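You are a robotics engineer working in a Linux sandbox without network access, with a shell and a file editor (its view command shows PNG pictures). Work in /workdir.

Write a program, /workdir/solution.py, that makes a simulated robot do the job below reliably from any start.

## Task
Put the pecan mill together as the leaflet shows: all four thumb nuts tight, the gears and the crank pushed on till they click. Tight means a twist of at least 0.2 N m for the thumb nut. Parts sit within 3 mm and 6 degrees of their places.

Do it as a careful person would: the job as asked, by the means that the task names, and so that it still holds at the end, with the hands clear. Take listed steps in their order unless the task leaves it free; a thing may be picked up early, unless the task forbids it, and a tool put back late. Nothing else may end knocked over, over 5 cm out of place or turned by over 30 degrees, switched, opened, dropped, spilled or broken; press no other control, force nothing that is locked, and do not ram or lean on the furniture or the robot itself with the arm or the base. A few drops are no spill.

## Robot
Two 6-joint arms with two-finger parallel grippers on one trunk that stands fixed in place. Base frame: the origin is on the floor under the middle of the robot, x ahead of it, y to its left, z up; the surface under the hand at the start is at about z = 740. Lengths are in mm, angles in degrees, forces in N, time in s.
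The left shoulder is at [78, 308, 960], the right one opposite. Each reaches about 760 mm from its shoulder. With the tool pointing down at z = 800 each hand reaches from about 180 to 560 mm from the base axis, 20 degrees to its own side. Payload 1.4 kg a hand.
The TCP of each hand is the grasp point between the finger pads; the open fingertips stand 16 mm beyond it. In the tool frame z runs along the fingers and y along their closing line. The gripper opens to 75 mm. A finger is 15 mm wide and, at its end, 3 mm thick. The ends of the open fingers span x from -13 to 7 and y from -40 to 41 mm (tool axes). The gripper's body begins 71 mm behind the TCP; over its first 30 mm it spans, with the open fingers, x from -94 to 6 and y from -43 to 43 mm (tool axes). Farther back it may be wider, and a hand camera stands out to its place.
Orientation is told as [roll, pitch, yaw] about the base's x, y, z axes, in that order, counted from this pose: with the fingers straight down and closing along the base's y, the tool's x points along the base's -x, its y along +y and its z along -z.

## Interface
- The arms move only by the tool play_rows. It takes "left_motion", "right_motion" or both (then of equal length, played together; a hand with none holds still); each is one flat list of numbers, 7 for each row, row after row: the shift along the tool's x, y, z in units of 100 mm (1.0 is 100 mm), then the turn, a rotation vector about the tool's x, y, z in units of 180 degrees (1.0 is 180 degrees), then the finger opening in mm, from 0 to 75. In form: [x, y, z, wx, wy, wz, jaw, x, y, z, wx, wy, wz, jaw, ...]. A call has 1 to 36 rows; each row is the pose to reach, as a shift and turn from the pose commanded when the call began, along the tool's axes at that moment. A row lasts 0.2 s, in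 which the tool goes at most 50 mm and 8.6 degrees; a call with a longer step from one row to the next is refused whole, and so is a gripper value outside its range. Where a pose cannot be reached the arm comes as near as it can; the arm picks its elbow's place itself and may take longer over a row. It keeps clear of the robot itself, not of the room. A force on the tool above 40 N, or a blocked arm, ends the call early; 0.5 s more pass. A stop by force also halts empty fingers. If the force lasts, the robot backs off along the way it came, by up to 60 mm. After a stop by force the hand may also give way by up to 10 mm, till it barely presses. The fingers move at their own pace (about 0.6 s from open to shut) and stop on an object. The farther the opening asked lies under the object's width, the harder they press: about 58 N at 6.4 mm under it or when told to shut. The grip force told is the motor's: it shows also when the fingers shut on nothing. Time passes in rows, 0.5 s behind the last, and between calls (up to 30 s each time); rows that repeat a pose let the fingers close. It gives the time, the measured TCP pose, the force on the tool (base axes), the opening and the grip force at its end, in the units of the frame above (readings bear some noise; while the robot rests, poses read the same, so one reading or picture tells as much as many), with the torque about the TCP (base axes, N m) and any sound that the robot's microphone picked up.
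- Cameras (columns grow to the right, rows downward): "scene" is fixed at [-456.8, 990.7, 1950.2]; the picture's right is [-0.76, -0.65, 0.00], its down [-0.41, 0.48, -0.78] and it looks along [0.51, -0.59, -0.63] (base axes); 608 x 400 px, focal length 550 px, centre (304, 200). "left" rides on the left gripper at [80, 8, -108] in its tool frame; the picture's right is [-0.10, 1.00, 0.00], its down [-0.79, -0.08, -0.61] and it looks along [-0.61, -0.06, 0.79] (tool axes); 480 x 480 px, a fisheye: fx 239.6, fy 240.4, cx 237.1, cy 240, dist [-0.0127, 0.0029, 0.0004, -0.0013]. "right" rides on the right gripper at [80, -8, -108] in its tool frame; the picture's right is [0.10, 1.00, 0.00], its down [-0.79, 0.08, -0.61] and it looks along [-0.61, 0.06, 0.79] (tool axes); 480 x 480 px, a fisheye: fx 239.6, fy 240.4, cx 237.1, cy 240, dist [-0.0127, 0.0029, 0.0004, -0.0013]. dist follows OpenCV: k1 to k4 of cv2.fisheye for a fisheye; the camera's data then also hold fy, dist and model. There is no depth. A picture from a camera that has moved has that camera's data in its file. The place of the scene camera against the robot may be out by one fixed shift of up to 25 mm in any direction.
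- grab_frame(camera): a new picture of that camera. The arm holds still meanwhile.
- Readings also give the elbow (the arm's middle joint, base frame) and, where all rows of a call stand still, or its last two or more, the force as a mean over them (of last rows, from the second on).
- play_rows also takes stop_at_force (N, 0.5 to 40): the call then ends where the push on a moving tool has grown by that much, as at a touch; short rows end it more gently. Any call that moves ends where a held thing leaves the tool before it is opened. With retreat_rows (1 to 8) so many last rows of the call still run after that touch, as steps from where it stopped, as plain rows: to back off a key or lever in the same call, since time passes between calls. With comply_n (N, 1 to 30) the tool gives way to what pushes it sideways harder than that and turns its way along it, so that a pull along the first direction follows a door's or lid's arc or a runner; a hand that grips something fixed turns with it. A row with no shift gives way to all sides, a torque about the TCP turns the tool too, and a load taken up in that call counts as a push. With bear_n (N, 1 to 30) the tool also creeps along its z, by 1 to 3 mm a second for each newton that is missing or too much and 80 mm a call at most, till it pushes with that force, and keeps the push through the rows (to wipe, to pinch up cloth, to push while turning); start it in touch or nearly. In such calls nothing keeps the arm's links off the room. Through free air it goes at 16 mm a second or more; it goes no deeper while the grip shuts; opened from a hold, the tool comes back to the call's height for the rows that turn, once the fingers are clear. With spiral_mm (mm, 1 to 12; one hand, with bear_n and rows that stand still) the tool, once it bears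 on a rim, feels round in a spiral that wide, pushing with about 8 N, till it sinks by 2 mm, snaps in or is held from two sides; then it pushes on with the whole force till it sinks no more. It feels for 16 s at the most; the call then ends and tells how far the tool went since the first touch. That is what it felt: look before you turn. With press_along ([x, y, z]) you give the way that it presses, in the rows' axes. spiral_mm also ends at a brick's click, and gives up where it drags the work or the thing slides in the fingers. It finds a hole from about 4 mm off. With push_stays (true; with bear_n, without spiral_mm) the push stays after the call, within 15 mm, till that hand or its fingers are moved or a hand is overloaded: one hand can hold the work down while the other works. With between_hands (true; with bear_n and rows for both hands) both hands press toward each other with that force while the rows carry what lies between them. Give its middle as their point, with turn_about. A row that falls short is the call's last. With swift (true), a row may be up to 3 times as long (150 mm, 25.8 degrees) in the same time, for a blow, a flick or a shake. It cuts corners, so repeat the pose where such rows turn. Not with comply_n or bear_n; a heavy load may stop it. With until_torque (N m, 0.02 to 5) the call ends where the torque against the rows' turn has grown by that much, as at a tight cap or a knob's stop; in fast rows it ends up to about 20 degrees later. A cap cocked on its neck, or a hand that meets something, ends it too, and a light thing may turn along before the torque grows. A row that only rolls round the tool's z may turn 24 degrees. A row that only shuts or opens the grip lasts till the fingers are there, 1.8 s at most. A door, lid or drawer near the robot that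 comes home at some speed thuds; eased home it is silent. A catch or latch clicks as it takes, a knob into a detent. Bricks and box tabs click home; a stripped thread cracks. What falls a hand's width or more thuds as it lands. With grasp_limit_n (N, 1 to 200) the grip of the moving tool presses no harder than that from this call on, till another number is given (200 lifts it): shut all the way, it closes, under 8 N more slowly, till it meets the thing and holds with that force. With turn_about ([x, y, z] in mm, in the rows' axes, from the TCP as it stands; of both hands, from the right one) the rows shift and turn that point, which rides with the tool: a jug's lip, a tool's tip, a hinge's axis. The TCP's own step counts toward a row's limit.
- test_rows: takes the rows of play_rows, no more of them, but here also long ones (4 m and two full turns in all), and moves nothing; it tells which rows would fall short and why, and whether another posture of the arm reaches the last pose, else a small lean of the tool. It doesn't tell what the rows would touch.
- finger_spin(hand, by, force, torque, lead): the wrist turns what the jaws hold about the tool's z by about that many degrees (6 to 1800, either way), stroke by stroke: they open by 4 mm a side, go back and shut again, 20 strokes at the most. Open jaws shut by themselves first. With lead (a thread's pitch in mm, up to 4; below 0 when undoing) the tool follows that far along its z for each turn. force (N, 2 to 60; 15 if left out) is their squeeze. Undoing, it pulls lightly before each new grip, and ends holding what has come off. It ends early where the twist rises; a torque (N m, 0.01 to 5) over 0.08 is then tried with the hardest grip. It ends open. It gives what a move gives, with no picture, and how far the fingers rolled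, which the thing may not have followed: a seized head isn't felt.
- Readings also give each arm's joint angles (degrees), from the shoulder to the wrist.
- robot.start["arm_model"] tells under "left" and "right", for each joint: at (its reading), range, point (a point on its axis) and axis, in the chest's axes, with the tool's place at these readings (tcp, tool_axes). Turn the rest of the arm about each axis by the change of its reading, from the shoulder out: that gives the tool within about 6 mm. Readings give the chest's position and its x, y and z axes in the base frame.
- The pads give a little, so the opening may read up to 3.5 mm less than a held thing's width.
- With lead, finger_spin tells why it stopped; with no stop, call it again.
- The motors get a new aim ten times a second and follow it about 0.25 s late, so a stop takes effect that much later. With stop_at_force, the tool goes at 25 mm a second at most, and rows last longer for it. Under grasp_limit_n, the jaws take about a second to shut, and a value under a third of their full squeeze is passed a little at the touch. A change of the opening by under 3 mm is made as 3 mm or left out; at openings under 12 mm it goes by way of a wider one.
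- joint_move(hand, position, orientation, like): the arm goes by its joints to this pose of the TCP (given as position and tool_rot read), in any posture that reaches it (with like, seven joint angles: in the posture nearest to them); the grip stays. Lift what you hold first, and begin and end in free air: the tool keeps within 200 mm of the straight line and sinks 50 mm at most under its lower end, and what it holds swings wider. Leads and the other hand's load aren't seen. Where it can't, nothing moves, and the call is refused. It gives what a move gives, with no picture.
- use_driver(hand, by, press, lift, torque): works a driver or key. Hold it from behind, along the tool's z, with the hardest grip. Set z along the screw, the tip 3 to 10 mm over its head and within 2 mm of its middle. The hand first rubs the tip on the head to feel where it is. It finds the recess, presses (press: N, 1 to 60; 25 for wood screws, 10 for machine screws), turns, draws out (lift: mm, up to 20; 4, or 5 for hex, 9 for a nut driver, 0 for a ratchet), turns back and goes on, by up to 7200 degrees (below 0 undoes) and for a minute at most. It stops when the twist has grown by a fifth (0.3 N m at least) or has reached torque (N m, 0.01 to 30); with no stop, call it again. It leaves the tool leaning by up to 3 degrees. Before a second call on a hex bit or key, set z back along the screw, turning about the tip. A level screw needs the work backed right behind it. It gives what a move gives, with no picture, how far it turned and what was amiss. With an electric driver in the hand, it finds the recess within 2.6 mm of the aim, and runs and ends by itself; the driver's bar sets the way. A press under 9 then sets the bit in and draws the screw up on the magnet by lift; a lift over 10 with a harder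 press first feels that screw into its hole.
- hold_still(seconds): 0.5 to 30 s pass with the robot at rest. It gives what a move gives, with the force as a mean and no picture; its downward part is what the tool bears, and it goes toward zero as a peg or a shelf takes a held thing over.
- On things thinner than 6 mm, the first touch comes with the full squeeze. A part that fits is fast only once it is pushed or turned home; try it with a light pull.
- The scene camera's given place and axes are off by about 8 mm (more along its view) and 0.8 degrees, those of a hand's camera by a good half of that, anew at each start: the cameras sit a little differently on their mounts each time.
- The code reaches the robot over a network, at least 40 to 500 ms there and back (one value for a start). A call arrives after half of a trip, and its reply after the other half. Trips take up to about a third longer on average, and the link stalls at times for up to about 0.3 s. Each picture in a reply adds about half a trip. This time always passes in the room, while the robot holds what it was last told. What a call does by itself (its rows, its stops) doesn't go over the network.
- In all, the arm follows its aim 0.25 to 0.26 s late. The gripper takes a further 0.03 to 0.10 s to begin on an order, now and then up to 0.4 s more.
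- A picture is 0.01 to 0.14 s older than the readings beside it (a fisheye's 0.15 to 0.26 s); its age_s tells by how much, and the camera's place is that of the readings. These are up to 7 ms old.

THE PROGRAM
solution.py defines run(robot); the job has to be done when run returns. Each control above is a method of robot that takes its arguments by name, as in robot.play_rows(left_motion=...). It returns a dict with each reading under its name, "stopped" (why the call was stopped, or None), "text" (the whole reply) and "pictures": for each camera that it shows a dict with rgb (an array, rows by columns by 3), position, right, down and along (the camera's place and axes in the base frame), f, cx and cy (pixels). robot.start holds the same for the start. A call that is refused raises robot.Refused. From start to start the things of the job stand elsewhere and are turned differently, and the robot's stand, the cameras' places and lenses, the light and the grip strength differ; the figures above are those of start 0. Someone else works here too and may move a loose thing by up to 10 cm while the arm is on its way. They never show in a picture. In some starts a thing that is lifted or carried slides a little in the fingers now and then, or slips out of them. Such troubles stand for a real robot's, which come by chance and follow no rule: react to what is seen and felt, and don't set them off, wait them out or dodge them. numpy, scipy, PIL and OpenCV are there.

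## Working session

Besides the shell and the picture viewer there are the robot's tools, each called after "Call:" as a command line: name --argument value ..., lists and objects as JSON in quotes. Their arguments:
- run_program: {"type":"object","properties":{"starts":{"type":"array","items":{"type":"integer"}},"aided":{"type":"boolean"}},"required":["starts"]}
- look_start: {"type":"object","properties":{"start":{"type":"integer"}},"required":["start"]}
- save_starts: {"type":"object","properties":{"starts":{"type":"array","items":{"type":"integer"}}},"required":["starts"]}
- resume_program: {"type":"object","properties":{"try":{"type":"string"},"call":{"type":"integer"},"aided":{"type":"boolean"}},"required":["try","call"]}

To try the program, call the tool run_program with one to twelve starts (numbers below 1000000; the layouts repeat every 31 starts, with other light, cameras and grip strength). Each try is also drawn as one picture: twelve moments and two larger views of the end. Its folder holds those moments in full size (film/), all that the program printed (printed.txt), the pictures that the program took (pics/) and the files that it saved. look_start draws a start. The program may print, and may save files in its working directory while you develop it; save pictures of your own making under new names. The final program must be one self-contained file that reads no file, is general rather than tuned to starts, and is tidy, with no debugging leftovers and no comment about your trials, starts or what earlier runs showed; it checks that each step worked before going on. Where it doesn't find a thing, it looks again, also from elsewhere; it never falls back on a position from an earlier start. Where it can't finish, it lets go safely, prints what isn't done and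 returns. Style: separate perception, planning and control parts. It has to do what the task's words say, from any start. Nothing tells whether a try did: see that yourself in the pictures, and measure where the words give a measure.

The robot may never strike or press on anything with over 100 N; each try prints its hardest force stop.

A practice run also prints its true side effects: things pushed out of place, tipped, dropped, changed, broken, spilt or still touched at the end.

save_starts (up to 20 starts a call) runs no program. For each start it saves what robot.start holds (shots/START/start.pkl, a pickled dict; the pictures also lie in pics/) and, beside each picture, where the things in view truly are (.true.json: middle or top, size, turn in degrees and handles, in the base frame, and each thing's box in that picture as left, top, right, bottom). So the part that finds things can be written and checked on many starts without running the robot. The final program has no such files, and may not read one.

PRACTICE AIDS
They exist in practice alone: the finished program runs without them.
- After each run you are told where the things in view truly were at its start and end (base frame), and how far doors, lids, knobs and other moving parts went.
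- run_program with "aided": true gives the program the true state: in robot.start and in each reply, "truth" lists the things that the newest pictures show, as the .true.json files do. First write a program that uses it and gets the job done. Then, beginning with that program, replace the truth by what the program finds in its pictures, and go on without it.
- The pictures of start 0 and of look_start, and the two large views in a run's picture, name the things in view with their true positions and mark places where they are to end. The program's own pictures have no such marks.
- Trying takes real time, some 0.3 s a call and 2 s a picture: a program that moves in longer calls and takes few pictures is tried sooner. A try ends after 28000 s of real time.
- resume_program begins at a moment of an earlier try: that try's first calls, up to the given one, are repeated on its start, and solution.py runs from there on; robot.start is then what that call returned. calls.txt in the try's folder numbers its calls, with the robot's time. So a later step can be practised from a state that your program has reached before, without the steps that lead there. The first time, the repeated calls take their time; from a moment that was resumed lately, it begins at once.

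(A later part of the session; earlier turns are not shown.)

```bash
cd /workdir; cat src/66_fitting*
```

```text
# ---------------------------------------------------------------- control: work on the mill

DRAG_FORCE, DRAG_RADIUS = 9.0, 0.075  # the frame's friction on the bench (N), and how far from its middle that acts (m)


def grasp_mill(shop, hand, tool, jaw):
    """Shuts a hand on the mill at a pose in its axes. Gives the mill's place as that hand sees it."""
    shop.go(hand, shop.bench.mill @ tool @ shift(z=-50), jaw)
    planned = shop.bench.mill
    mill = shop.look_at_mill(hand, hand.look())
    if gap(planned, mill)[0] > 15:
        raise Trouble("the mill stands a little elsewhere")
    hand.glide(mill @ tool, pace=3)
    hand.grip(0)
    if hand.width < EMPTY:
        raise Trouble("the fingers have missed the mill")
    return mill


def release_mill(hand, jaw):
    hand.relax()
    hand.grip(jaw)
    hand.withdraw()


def drag(shop, way):
    """Slides the frame along a way, or along as much of it as one grip allows. False if no grip allows any."""
    bench = shop.bench
    arm, grip, count = plan_drag(shop.arms, bench, way, bench.clutter)
    if not arm:
        arm, grip, count = plan_drag(shop.arms, bench, way, [])
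    if not arm:
        return False
    log("drag", arm.side, grip.width, count, len(way), "to", way[count - 1][:2, 3].round(), round(yaw_of(way[count - 1])))  #D
    hand = shop.call(arm)
    held = inv(upright(grasp_mill(shop, hand, grip.tool, grip.width + 18))) @ hand.tool
    places = [blend(a, b, share) for a, b in zip(way, way[1:count]) for share in (0.5, 1)]
    extra = np.zeros(3)
    try:
        for here, there in zip([way[0]] + places, places + places[-1:]):
            if here is not there:
                step, angle = (there - here)[:3, 3] / 1000, np.radians(wrap(yaw_of(there) - yaw_of(here)))
                rate = np.hypot(np.linalg.norm(step), DRAG_RADIUS * angle) + 1e-6
                force = DRAG_FORCE * step / rate
                torque = DRAG_FORCE * DRAG_RADIUS ** 2 * angle / rate + np.cross(-there[:3, :3] @ held[:3, 3] / 1000, force)[2]
            pull = force + np.r_[extra[:2], 6.0]
            hand.lean(there @ held, pull, (torque + extra[2]) * Z + np.cross(-0.025 * Z, pull))
            rise = (hand.tool - there @ held)[2, 3]
            miss = np.r_[(there @ held - hand.tool)[:2, 3], wrap(yaw_of(there) - yaw_of(hand.tool @ inv(held)))]
            extra = np.clip(0.95 * extra + miss * (0.15, 0.15, 0.06), (-12, -12, -1.2), (12, 12, 1.2))
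            log("  drag", miss, round(rise, 1), extra, hand.read("force"), hand.width, true_mill_now(shop))  #D
            if np.linalg.norm(miss[:2]) > 60:
                raise Trouble("the mill does not follow the hand")
            if rise > 10:  # it begins to tip
                hand.lean(shift(z=-rise) @ shift(*-0.1 * rise * force) @ hand.tool, np.zeros(3))
                break
    finally:
        bench.mill = upright(hand.tool @ inv(held))
        release_mill(hand, grip.width + 18)
    bench.mill = upright(shop.look_at_mill(hand, hand.look(), 8, 3))
    return True


def stand_mill(shop):
    """Stands the frame where the hands reach all its seats, and clears the room round it."""
    bench, goal = shop.bench, None
    for _ in range(12):
        if holder(shop):
            set_aside(shop, holder(shop), bench.mill, footprint((LANE, bench.mill)))
        shove = plan_shove(shop.arms, bench, goal)
        if not shove:
            raise Trouble("there is no place for the mill within reach")
        goal = shove.way[-1]
        log("shove", goal[:2, 3].round(), round(yaw_of(goal)), len(shove.way), [p.kind.name for p in shove.in_the_way])  #D
        for part in dict.fromkeys(shove.in_the_way + stranded(shop.arms, bench, goal)):
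            if not move_aside(shop, part, goal, shove.kept_free) and part in shove.in_the_way:
                bench.fixed.append(part)
        if any(part in bench.fixed for part in shove.in_the_way):
            goal = None
        elif sum(gap(bench.mill, goal)) < 0.1:
            return
        elif not drag(shop, shove.way):
            bench.shunned.append(goal)
            goal = None
    raise Trouble("the mill does not come to its place")


HOPS = (0, 3, -3, 6, 0, -6)  # mm toward the camera, which tells a held part's distance the least


class Insertion:
    """A held part on its way into a seat."""

    def __init__(self, hand, seat, mill, stop):
        self.hand, self.seat, self.grip = hand, seat, hand.hold.grip.tool
        self.goal, self.out, self.probes = mill @ stop, mill[:3, :3] @ seat.out, 0
        self.across = unit(np.cross(self.out, (self.goal @ self.grip @ hand.arm.mount - self.goal)[:3, 3] + 0.1 * X))

    @property
    def short(self):
        return self.out @ (self.hand.tool @ inv(self.grip) - self.goal)[:3, 3]

    def move_to(self, short):
        self.hand.glide(shift(*short * self.out) @ self.goal @ self.grip, pace=2.5)

    def probe(self, hop, short):
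        """Hops aside and feels round in a spiral, pressing lightly and twisting to and fro. True if the part sinks."""
        step, shares = hop * np.cross(self.across, self.out), np.linspace(0, 1, 27)[1:]
        place = shift(*step + short * self.out) @ self.goal
        if self.probes:
            self.hand.glide(shift(*4 * self.out) @ self.hand.tool, shift(*4 * self.out) @ place @ self.grip, pace=2)
        places = [pose(place[:3, 3] + 4.5 * r * turn(self.out, angle) @ self.across,
                       turn(self.out, self.seat.twist * r * np.sin(np.radians(1.7 * angle))) @ place[:3, :3])
                  for r, angle in zip(np.sqrt(shares) * np.minimum(1, 13 * (1 - shares)), 810 * shares + 110 * self.probes)]
        self.hand.follow(self.hand.arm.joints(np.array(places) @ self.grip), -min(1.7 + 0.4 * self.probes, 3) * self.out)
        self.probes += 1
        log("  probe", hop, round(self.short, 1), self.goal[:3, :3].T @ (self.hand.tool @ inv(self.grip) - shift(*short * self.out) @ self.goal)[:3, 3])  #D
        if self.short < short - 3:
            self.goal = shift(*step) @ self.goal
        return self.short < short - 3

    def feel_in(self):
        """Lets the part in along its way, feeling round wherever it catches. True if it gets there."""
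        for _ in range(30):
            aim = max(self.short - 8, -3)
            self.move_to(aim)
            short = self.short
            log("  in", round(aim, 1), round(short, 1), self.goal[:3, :3].T @ (self.hand.tool @ inv(self.grip) - shift(*short * self.out) @ self.goal)[:3, 3])  #D
            if short > max(aim + 4, 2):
                hops = HOPS if short > self.seat.play or self.seat.kind is NUT else HOPS[:1]
                if not any(self.probe(hop, short) for hop in hops if self.probes < 10):
                    break
            elif aim == -3:
                break
        return self.short < self.seat.play

    def draw_out(self):
        """Draws the part back out with a light pull. False if it sticks."""
        while (short := self.short) < self.seat.lead - 4:
            self.move_to(min(short + 10, self.seat.lead + 3))
            log("  out", round(self.short, 1))  #D
            if self.short < short + 2:
                return False
        return True


def take_aim(shop, hand):
    """Measures the held part and the mill in one picture, and gives the mill's place."""
    view = hand.look()
    if check_hold(hand, view):
        raise Trouble(f"the {hand.hold.kind.name} has slid in the fingers")
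    return shop.look_at_mill(hand, view)


def look_from_aside(shop, hand, mill):
    """Lets the other hand measure a held part against the mill. A hand's own camera tells its distance and lean but roughly."""
    hold, helper, bench = hand.hold, shop.other(hand), shop.bench
    place, fingers = hand.tool @ inv(hold.grip.tool), (hand_shape(round(hand.width)), hand.tool)
    spot = apply(place, hold.kind.shape.centre)
    choices = shop.vantages(helper, spot, (170, 220, 280), bench.things())
    rays = spot - (helper.arm.tool(choices) @ helper.arm.mount)[:, :3, 3]
    merits = abs(unit(rays) @ hand.tool[:3, 1]) - np.linalg.norm(rays, axis=1) / 600
    for joints in choices[np.argsort(-merits)[:30:10]]:
        with suppress(NoWay, Stopped):
            shop.go(helper, joints, SLIM)
            view = helper.look()
            there, mill_match = sight_mill(view, bench, shop.calibration, [(hold.kind.shape, place), fingers])
            tool, match = sight_grip(view, hold.kind, hold.grip.tool, there @ inv(mill) @ hand.tool, fingers[0], bench.things())
            log("  aside", round(merits.max(), 2), round(mill_match, 2), round(match, 2), pose_step(inv(hold.grip.tool) @ tool))  #D
            if mill_match > 0.45 and match > 0.75:
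                hold.grip, hold.taken, hold.doubt = hold.grip._replace(tool=tool), tool, 0.3
                break
    shop.park(helper)


def insert(shop, hand, seat, stop):
    """Brings a held part to its stop, and gives that insertion."""
    hold, mill, mouth = hand.hold, shop.bench.mill, seat.lead * seat.out
    log("insert", seat.kind.name, hand.name, "z", (mill @ stop @ hold.grip.tool)[:3, 2])  #D

    def out_by(step):
        return mill @ shift(*step) @ stop @ hold.grip.tool

    shop.go(shop.call(hand.arm), out_by(seat.hover))
    for again in range(2 if hold.kind.small else 3):
        mill = take_aim(shop, hand)
        if (again or hold.doubt > 1) and not hold.kind.small:
            look_from_aside(shop, hand, mill)
        hand.arrive(out_by(0.7 * mouth + 0.3 * seat.hover), 0.7 * mill[:3, :3] @ (mouth - seat.hover))
        mill = take_aim(shop, hand)
        hand.glide(out_by(0.2 * mouth + 0.8 * seat.hover), out_by(mouth), pace=3)
        log("  mouth", apply(inv(mill) @ hand.tool @ inv(hold.grip.tool), seat.kind.shape.centre), true_seat(shop, seat, shift(*mouth) @ stop))  #D
        insertion = Insertion(hand, seat, mill, stop)
        with suppress(Stopped):
            if insertion.feel_in():
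                return insertion
        if hand.width < EMPTY:
            raise PartAstray(Part(seat.kind, mill @ stop))
        if not insertion.draw_out():
            return insertion
        hand.glide(out_by(seat.hover), pace=3)
    hold.lost = True
    raise Trouble(f"the {seat.kind.name} does not go in")


def look_at_seat(shop, view, seat, wanted, sure=0.6):
    """The mill's place in a picture, and the step from a wanted place to a part that has been put in, if that shows."""
    bench = shop.bench
    mill = shop.look_at_mill(shop.hand(view.arm), view)
    seen, match = sight_part(view, seat.kind, mill @ bench.seated[seat], bench.things(seat), spread(2, 3, 3, 2, 2, 2))
    log("  confirm", seat.kind.name, round(match, 2), pose_step(inv(mill @ wanted) @ seen), true_seat(shop, seat, wanted))  #D
    return mill, pose_step(inv(mill @ wanted) @ seen) if match > sure else None


def confirm(shop, seat, hand=None):
    """Looks whether a part that has been let go sits in its seat: from where a hand is, and else from elsewhere."""
    bench = shop.bench
    stop = bench.seated[seat]

    def sits(view):
        with suppress(MillAstray):
            offset = look_at_seat(shop, view, seat, stop, 0.8 if seat.kind is NUT else 0.6)[1]
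            return offset is not None and (seat is BOX_START or np.all(abs(offset[:3]) < (5, 5, 9)))

    if not (hand and sits(hand.look()) or any(map(sits, shop.gaze_near((bench.mill @ stop)[:3, 3], 5)))):
        del bench.seated[seat]
        raise PartAstray(Part(seat.kind, bench.mill @ stop))


def put_in(shop, seat):
    """Fetches a part, brings it into its seat and lets it go there."""
    if seat in shop.bench.seated:
        return confirm(shop, seat)
    hand, stop = fetch(shop, seat)
    shop.link.heard = ""
    insertion = insert(shop, hand, seat, stop)
    if seat in PRESS_SEATS:
        press_home(shop, insertion)
        stop = shift(*-3 * seat.out) @ stop
    let_go(hand)
    shop.bench.seated[seat], shop.bench.turned[seat] = stop, 0.0
    hand.withdraw()
    confirm(shop, seat, hand)


def slide_box_home(shop):
    """Pushes the catch box all the way in with both fingertips, steering it to the middle."""
    bench = shop.bench
    if BOX_START not in bench.seated:
        put_in(shop, BOX_START)
    costs = seat_costs(shop.arms, BOX_PUSH, bench.mill, bench.obstacles(BOX_START))
    if costs.min() == np.inf:
        raise OutOfReach("no hand reaches the catch box's front")
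    side, k = np.unravel_index(costs.argmin(), costs.shape)
    hand, push = shop.call(shop.arms[side]), BOX_PUSH.kind.grips[k]
    log("push", hand.name, (bench.mill @ push.tool)[:3, 2], round(costs.min(), 1))  #D
    shop.go(hand, bench.mill @ shift(*BOX_PUSH.hover) @ BOX_SEAT.place @ push.tool, push.width + SEAT_SLACK)
    mill, offset = look_at_seat(shop, hand.look(), BOX_START, BOX_SEAT.place)
    if offset is None:
        offset = pose_step(inv(BOX_SEAT.place) @ bench.seated[BOX_START])
    way = [mill @ shift(share * offset[0], y) @ BOX_SEAT.place @ push.tool for share, y in ((1, offset[1]), (0, -6), (0, 2))]
    hand.glide(*way, pace=3)
    hand.lean(way[-1], 3 * mill[:3, 1])
    left = -(inv(mill) @ hand.tool @ inv(push.tool) - BOX_SEAT.place)[1, 3]
    if left > -7:
        bench.seated[BOX_START] = shift(y=-max(left, 0)) @ BOX_SEAT.place
    hand.withdraw(35)
    offset = look_at_seat(shop, hand.look(), BOX_START, BOX_SEAT.place)[1]
    log("  pushed", round(left, 1), offset)  #D
    if not (-7 < left < 2.5 or offset is not None and abs(offset[1]) < 2.5):
        raise Trouble("the catch box does not slide home")
    bench.seated[BOX_SEAT] = bench.seated.pop(BOX_START)


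def press_against(shop, insertion, brace):
    """Pushes a part on, harder and harder, while the other hand holds the mill at a pose in its axes, if one is given."""
    hand, helper, out = insertion.hand, shop.other(insertion.hand), insertion.out
    try:
        if brace is not None:
            grasp_mill(shop, helper, brace, BRACE_JAW)
        steady = helper.tool
        for again in range(2):
            if again:
                insertion.probe(0, insertion.short)
            home = shift(*-3 * out) @ hand.tool
            for force in range(8, 18 if brace is None else 36, 4):
                if brace is not None and force % 8 == 0:
                    helper.lean(steady, 0.45 * (force + 4) * out - 14 * Z)
                hand.lean(home, -force * out)
                log("  press", force, brace is not None, (hand.tool - home)[:3, 3], hand.read("force"), (helper.tool - steady)[:3, 3], shop.link.heard)  #D
                if shop.link.clicked:
                    return
            hand.relax()
            helper.relax()
    finally:
        hand.relax()
        if helper.jaw < OPEN and brace is not None:
            release_mill(helper, BRACE_JAW)


def press_home(shop, insertion):
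    """Pushes a held gear or crank on till it clicks, while the other hand steadies the mill by its hopper."""
    hand, helper = insertion.hand, shop.other(insertion.hand)
    hand.relax()
    aim = hand.arm.tool(hand.straining(hand.joints, -20 * insertion.out))
    choices = plan_braces(helper.arm, shop.bench.mill, hand.arm, hand.tool, aim)
    log("  braces", len(choices), "short", round(insertion.short, 1), shop.link.heard)  #D
    for brace in choices[:9:3] + [None]:
        if not shop.link.clicked:
            with suppress(Stopped, NoWay):
                press_against(shop, insertion, brace)
                break
    shop.park(helper)
    if not shop.link.clicked:
        if insertion.draw_out():
            hand.hold.lost = True
            raise Trouble(f"the {hand.hold.kind.name} does not click")
        print(f"The {hand.hold.kind.name} holds against a pull, but no click has been heard.")


NUT_PITCH, NUT_RISE, TIGHT = 1.1, 7.0, 0.3  # mm a turn; mm from the thread's start to the plate; N m
LIGHT_JAW = 23.5  # holds a nut lightly enough to slip on it when it is snug


class Strokes:
    """Clockwise strokes on a nut, through some of a sweep's poses."""

    def __init__(self, hand, seat, mill, sweep, turned):
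        self.hand, self.axis, self.tools, self.at, self.turned = hand, mill @ seat.place, mill @ sweep.tools, sweep.entry, turned

    @property
    def height(self):
        """How far the nut has yet to come down, by the count of its turns."""
        return max(0.0, NUT_RISE - NUT_PITCH * self.turned)

    def make(self, first, last, jaw, anew=True):
        """Goes back with open fingers, if anew, and then forth. Gives the twist at the end, or None if the fingers have slipped off."""
        way, low = [self.hand.arm.joints(shift(z=self.height - dip) @ self.tools) for dip in (0, 3 * (jaw == LIGHT_JAW))]
        back = [self.at, *np.linspace(self.at, first, abs(self.at - first) + 1, dtype=int)] * anew
        shut, forth = [first] * anew * (1 if jaw else 3), [*range(first + 1, last + 1), last]
        try:
            self.hand.follow([*way[back + shut], *low[forth]], jaw=[SWEEP_JAW] * len(back) + [jaw] * len(shut + forth))
        except Stopped:
            self.at = int(abs(way - self.hand.joints).max(axis=1).argmin())
            return None
        self.at, self.turned = last, self.turned + (jaw < SWEEP_JAW) * (last - first) * SWEEP_STEP / 360
        return self.hand.twist(self.axis)

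    def run_down(self):
        """Turns the nut with a light grip till it is snug."""
        idle = self.make(0, len(self.tools) - 1, SWEEP_JAW) or 0.0
        while self.turned < 8:
            twist = self.make(0, len(self.tools) - 1, LIGHT_JAW)
            log("  stroke", round(self.turned, 1), twist and round(twist - idle, 2), "w", self.hand.width)  #D
            if twist is None or self.hand.width < LIGHT_JAW + 0.5 or twist - idle > 0.12 and self.turned > 5:
                return

    def tighten(self):
        """Turns the nut with the hardest grip, bit by bit, till it resists enough. True if it does."""
        firsts = range(0, len(self.tools) - 2, 2)
        idle = [self.make(first, first + 2, SWEEP_JAW, not first) or 0.0 for first in firsts]
        for _ in range(4):
            rises = []
            for first, free in zip(firsts, idle):
                twist = self.make(first, first + 2, 0, not first)
                log("  hard", first, round(self.turned, 1), twist and round(twist - free, 2), "w", self.hand.width, true_nut(DEV.shop, DEV.seat))  #D
                if twist is None or self.hand.width < 19:
                    return False
                rises.append(twist - free)
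                if rises[-1] > 1.4 * TIGHT or min([0, *rises][-2:]) > TIGHT:
                    return True
        return False


def screw_down(shop, seat):
    """Runs a nut down its stud and tightens it."""
    bench = shop.bench
    if seat not in bench.seated:
        put_in(shop, seat)
    sweep = plan_sweep(shop.arms, seat, bench.mill, bench.obstacles(seat))
    if not sweep.arm:
        raise OutOfReach("no hand can turn the thumb nut")
    hand, entry = shop.call(sweep.arm), sweep.tools[sweep.entry]
    log("screw", hand.name, len(sweep.tools), "tilt", round(np.degrees(np.arccos(-entry[2, 2]))))  #D
    DEV.shop, DEV.seat = shop, seat  #D
    shop.go(hand, bench.mill @ shift(z=SWEEP_HOVER) @ entry, SWEEP_JAW)
    mill = shop.look_at_mill(hand, hand.look())
    hand.arrive(mill @ shift(z=NUT_RISE + 13) @ entry, -8 * Z)
    mill = shop.look_at_mill(hand, hand.look())
    hand.glide(mill @ shift(z=NUT_RISE) @ entry, pace=2.5)
    strokes = Strokes(hand, seat, mill, sweep, bench.turned.get(seat, 0.0))
    try:
        strokes.run_down()
        tight = strokes.turned > 5 and strokes.tighten()
    finally:
        bench.turned[seat] = min(strokes.turned, 5.5)
        hand.relax()
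        hand.grip(SWEEP_JAW)
        hand.glide(*(mill @ sweep.tools[np.linspace(strokes.at, sweep.entry, 6).round().astype(int)]),
                   mill @ shift(z=SWEEP_HOVER) @ entry, pace=8)
    bench.seated[seat] = shift(z=strokes.height) @ seat.place
    confirm(shop, seat, hand)
    if not tight:
        raise Trouble("the thumb nut does not come tight")
```

```bash
cd /workdir; cat dev/w.py; cat mk.sh; cat dev/st.py; cat dev/pick.py; ls runs/040_start119 | head -30; wc -l runs/040_*/log.txt
```

```text
# dev wrapper
import pickle,time,traceback,glob,io,sys
np.set_printoptions(precision=1,suppress=True,linewidth=250)
class DEV: calls=0; t=0; pics=0; shop=None; truth={}; resume=None; skip=(); aided=False; last=None
class DevStop(BaseException): pass
def count_call(reply):
    DEV.calls+=1
    if reply: DEV.t=reply['time']; DEV.t0=getattr(DEV,'t0',DEV.t)
    if reply and DEV.t-DEV.t0>getattr(DEV,'limit',2700): raise DevStop('time')
def _f(x):
    if isinstance(x,(list,tuple)): return '['+' '.join(_f(y) for y in x)+']'
    if isinstance(x,np.ndarray): return '['+' '.join(f'{v:.1f}' for v in x.ravel())+']'
    return str(x)
def log(*a,trace=False):
    s=f'{DEV.t:5.0f} '+' '.join(_f(x) for x in a)
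    if trace: s+=' @'+'>'.join(f.name for f in traceback.extract_tb(sys.exc_info()[2])[1:])
    open('log.txt','a').write(s+'\n')
    if a[0]=='TROUBLE':
        DEV.troubles=getattr(DEV,'troubles',0)+1
        if DEV.troubles>getattr(DEV,'patience',9): raise DevStop('troubles')
def note(v,tag,*items):
    im=cv2.resize(np.clip(v.rgb[:,:,::-1]*1.15,0,255).astype(np.uint8),None,fx=2,fy=2,interpolation=cv2.INTER_CUBIC)
    for k,it in enumerate(items):
        p,t=visible_edges(v,it[0],it[1],it[2] if len(it)>2 else ())
        for u,w in (v.project(apply(it[1],p))+.5)*2-.5: cv2.circle(im,(int(u*8),int(w*8)),5,[(0,255,0),(255,255,0),(255,0,255)][k%3],-1,cv2.LINE_AA,3)
    cv2.putText(im,f'{DEV.t:.0f} {tag}',(5,25),0,.8,(255,255,255),2); cv2.imwrite(f'n{DEV.t:04.0f}_{DEV.pics:03d}.jpg',im,[1,80]); DEV.pics+=1
def _truth(shop,names):
    if not DEV.aided: return []
    DEV.calls+=1; t=shop.link.robot.grab_frame(camera='scene')['truth']; t=t['things'] if isinstance(t,dict) else t
    return [x for x in t if any(n in x['name'] for n in names)]
def true_mill_now(shop): return [(t['centre'],t['yaw'],t['tilt']) for t in _truth(shop,['mill frame'])]
def true_seat(shop,seat,stop):
    T=_truth(shop,['mill frame',seat.kind.name]); f=[t for t in T if 'frame' in t['name']]
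    if not f: return ''
    W=flat_pose(*f[0]['centre'][:2],f[0]['yaw'],740)@shift(0,4,0); want=apply(stop,seat.kind.shape.centre)
    c=[(apply(inv(W),t['centre']),round(wrap(t['yaw']-f[0]['yaw'])),t['tilt'],t['foot_top_z']) for t in T if t is not f[0]]
    return ['TRUE',min(c,key=lambda c:np.linalg.norm(c[0]-want))] if c else ''
def true_nut(shop,seat): return true_seat(shop,seat,seat.place)
def _named():
    G=globals(); N={n:v for n,v in G.items() if isinstance(v,(Kind,Seat,Shape))}
    for k,s in enumerate(LEAFLET): N[f'L{k}']=s
    for n,v in list(N.items()):
        if isinstance(v,Kind): N[n+'.shape']=v.shape
    N.update({n:v for n,v in G.items() if isinstance(v,type)and v.__module__==Kind.__module__}); return N
def _save(shop,k):
    ids={id(v):n for n,v in _named().items()}; ids[id(shop.link.robot)]='robot'
    class P(pickle.Pickler):
        def persistent_id(s,o): return ids.get(id(o))
    r=shop.link.reply; shop.link.reply={k:v for k,v in r.items() if k not in('pictures','truth')}
    import zlib; b=io.BytesIO(); P(b).dump((shop,DEV.calls)); open(f'state{k:02d}.z','wb').write(zlib.compress(b.getvalue(),1)); shop.link.reply=r
def _load(robot,fn):
    import zlib; N=_named(); N['robot']=robot
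    class U(pickle.Unpickler):
        def persistent_load(s,n): return N[n]
    return U(io.BytesIO(zlib.decompress(open(fn,'rb').read()))).load()
def dev_begin(robot,shop,left):
    DEV.aided='truth' in robot.start; DEV.n=len(left)
    if DEV.resume:
        run_,k=DEV.resume; shop,DEV.calls=_load(robot,glob.glob(f'/workdir/runs/{run_}*/state{k:02d}.z')[0]); left=left[k:]
    return shop,left
def dev_step(shop,left):
    while left[0][1].__name__ in DEV.skip and len(left)>1: left.pop(0)
    k=DEV.n-len(left); log('STEP',k,left[0][0],'calls',DEV.calls,'cpu',round(time.process_time()))
    if k: _save(shop,k)
    if k==getattr(DEV,'until',99): dev_end(shop); raise Trouble('dev stop')
def dev_attempt(shop,left):
    try: attempt(shop,*left[0][1:])
    except Trouble as e:
        log('FAILED',left[0][0],e); _print('FAILED',left[0][0],str(e)[:80]); DEV.troubles=0; DEV.failed=getattr(DEV,'failed',0)+1
        if DEV.failed>2 or not shop.bench: raise
    left.pop(0); return True
def dev_end(shop):
    import resource; log('END cpu',round(time.process_time()),'MB',resource.getrusage(0).ru_maxrss//1024)
_print=print
def print(*a):
    if not str(a[0]).startswith('Trying'): _print(str(a[0])[:(160 if not str(a[0]).startswith(' ') else 700)])
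_Shop=Shop; _run=run
def run(robot):
    global Shop
    if DEV.resume:
        i=Shop.__init__; Shop.__init__=lambda s,r:None
    try: _run(robot)
    except DevStop as e: log('DEVSTOP',e); print('DEVSTOP',e); dev_end(None)
    except Exception: log('CRASH',traceback.format_exc()); print(traceback.format_exc()[-600:])
#!/bin/bash
# usage: mk.sh            -> final solution.py (debug lines stripped)
#        mk.sh w 'stmt'   -> dev build with dev/w.py and extra statements
cd /workdir
if [ $# = 0 ]; then (for f in src/*.py; do grep -v '  #D$' $f; echo; echo; done) | python3 -c "import sys;print(sys.stdin.read().rstrip())" > solution.py
else (for f in src/*.py; do cat $f; echo; echo; done; cat dev/$1.py; echo "$2") > solution.py; fi
python3 -m py_compile solution.py
# load a dev state offline:  shop=state('033_start96',2)
import sys,glob,types,os
os.chdir('/workdir')
M=types.ModuleType('solution'); sys.modules['solution']=M
src='\n'.join(open(f).read() for f in sorted(glob.glob('/workdir/src/*.py')))+open('/workdir/dev/w.py').read()
exec(compile(src,'sol','exec'),globals())
def log(*a,**k): print(*[_f(x) for x in a])
def note(*a): pass
print=_print
def state(run,k): return _load(None,glob.glob(f'/workdir/runs/{run}*/state{k:02d}.z')[0])[0]
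import sys,glob,re,cv2,numpy as np
# pick.py out cols crop(x0,y0,x1,y1|-) scale run:time[:k] ...
out,cols,crop,sc=sys.argv[1],int(sys.argv[2]),sys.argv[3],float(sys.argv[4]); ims=[]
for a in sys.argv[5:]:
    r,t,*k=a.split(':'); fs=sorted(glob.glob(f'/workdir/runs/{r}/n*.jpg')); d=[abs(int(re.search(r'n(\d+)_',f.split('/')[-1]).group(1))-int(t)) for f in fs]
    c=[f for f,x in zip(fs,d) if x==min(d)]; im=cv2.imread(c[int(k[0]) if k else -1]); head=im[:34,:480].copy()
    if crop!='-': x0,y0,x1,y1=map(int,crop.split(',')); im=im[y0:y1,x0:x1].copy(); w=min(480,im.shape[1]); im[:34,:w]=head[:,:w]
    ims.append(cv2.resize(im,None,fx=sc,fy=sc,interpolation=cv2.INTER_AREA))
while len(ims)%cols: ims.append(ims[0]*0)
cv2.imwrite(out,np.vstack([np.hstack(ims[i:i+cols]) for i in range(0,len(ims),cols)]),[1,85])
calls.txt
film
film.png
log.txt
n0172_000.jpg
n0174_001.jpg
n0208_002.jpg
n0210_003.jpg
n0246_004.jpg
n0248_005.jpg
n0254_006.jpg
n0273_007.jpg
n0345_008.jpg
n0354_009.jpg
n0356_010.jpg
n0370_011.jpg
n0375_012.jpg
n0398_013.jpg
n0398_014.jpg
n0408_015.jpg
n0408_016.jpg
n0419_017.jpg
n0419_018.jpg
n0424_019.jpg
n0427_020.jpg
n0440_021.jpg
n0447_022.jpg
n0447_023.jpg
n0447_024.jpg
n0447_025.jpg
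   682 runs/040_start119/log.txt
   657 runs/040_start120/log.txt
   636 runs/040_start121/log.txt
   541 runs/040_start122/log.txt
   358 runs/040_start123/log.txt
   585 runs/040_start124/log.txt
   637 runs/040_start125/log.txt
   525 runs/040_start126/log.txt
   731 runs/040_start127/log.txt
   806 runs/040_start128/log.txt
   535 runs/040_start129/log.txt
   938 runs/040_start130/log.txt
  7631 total
```

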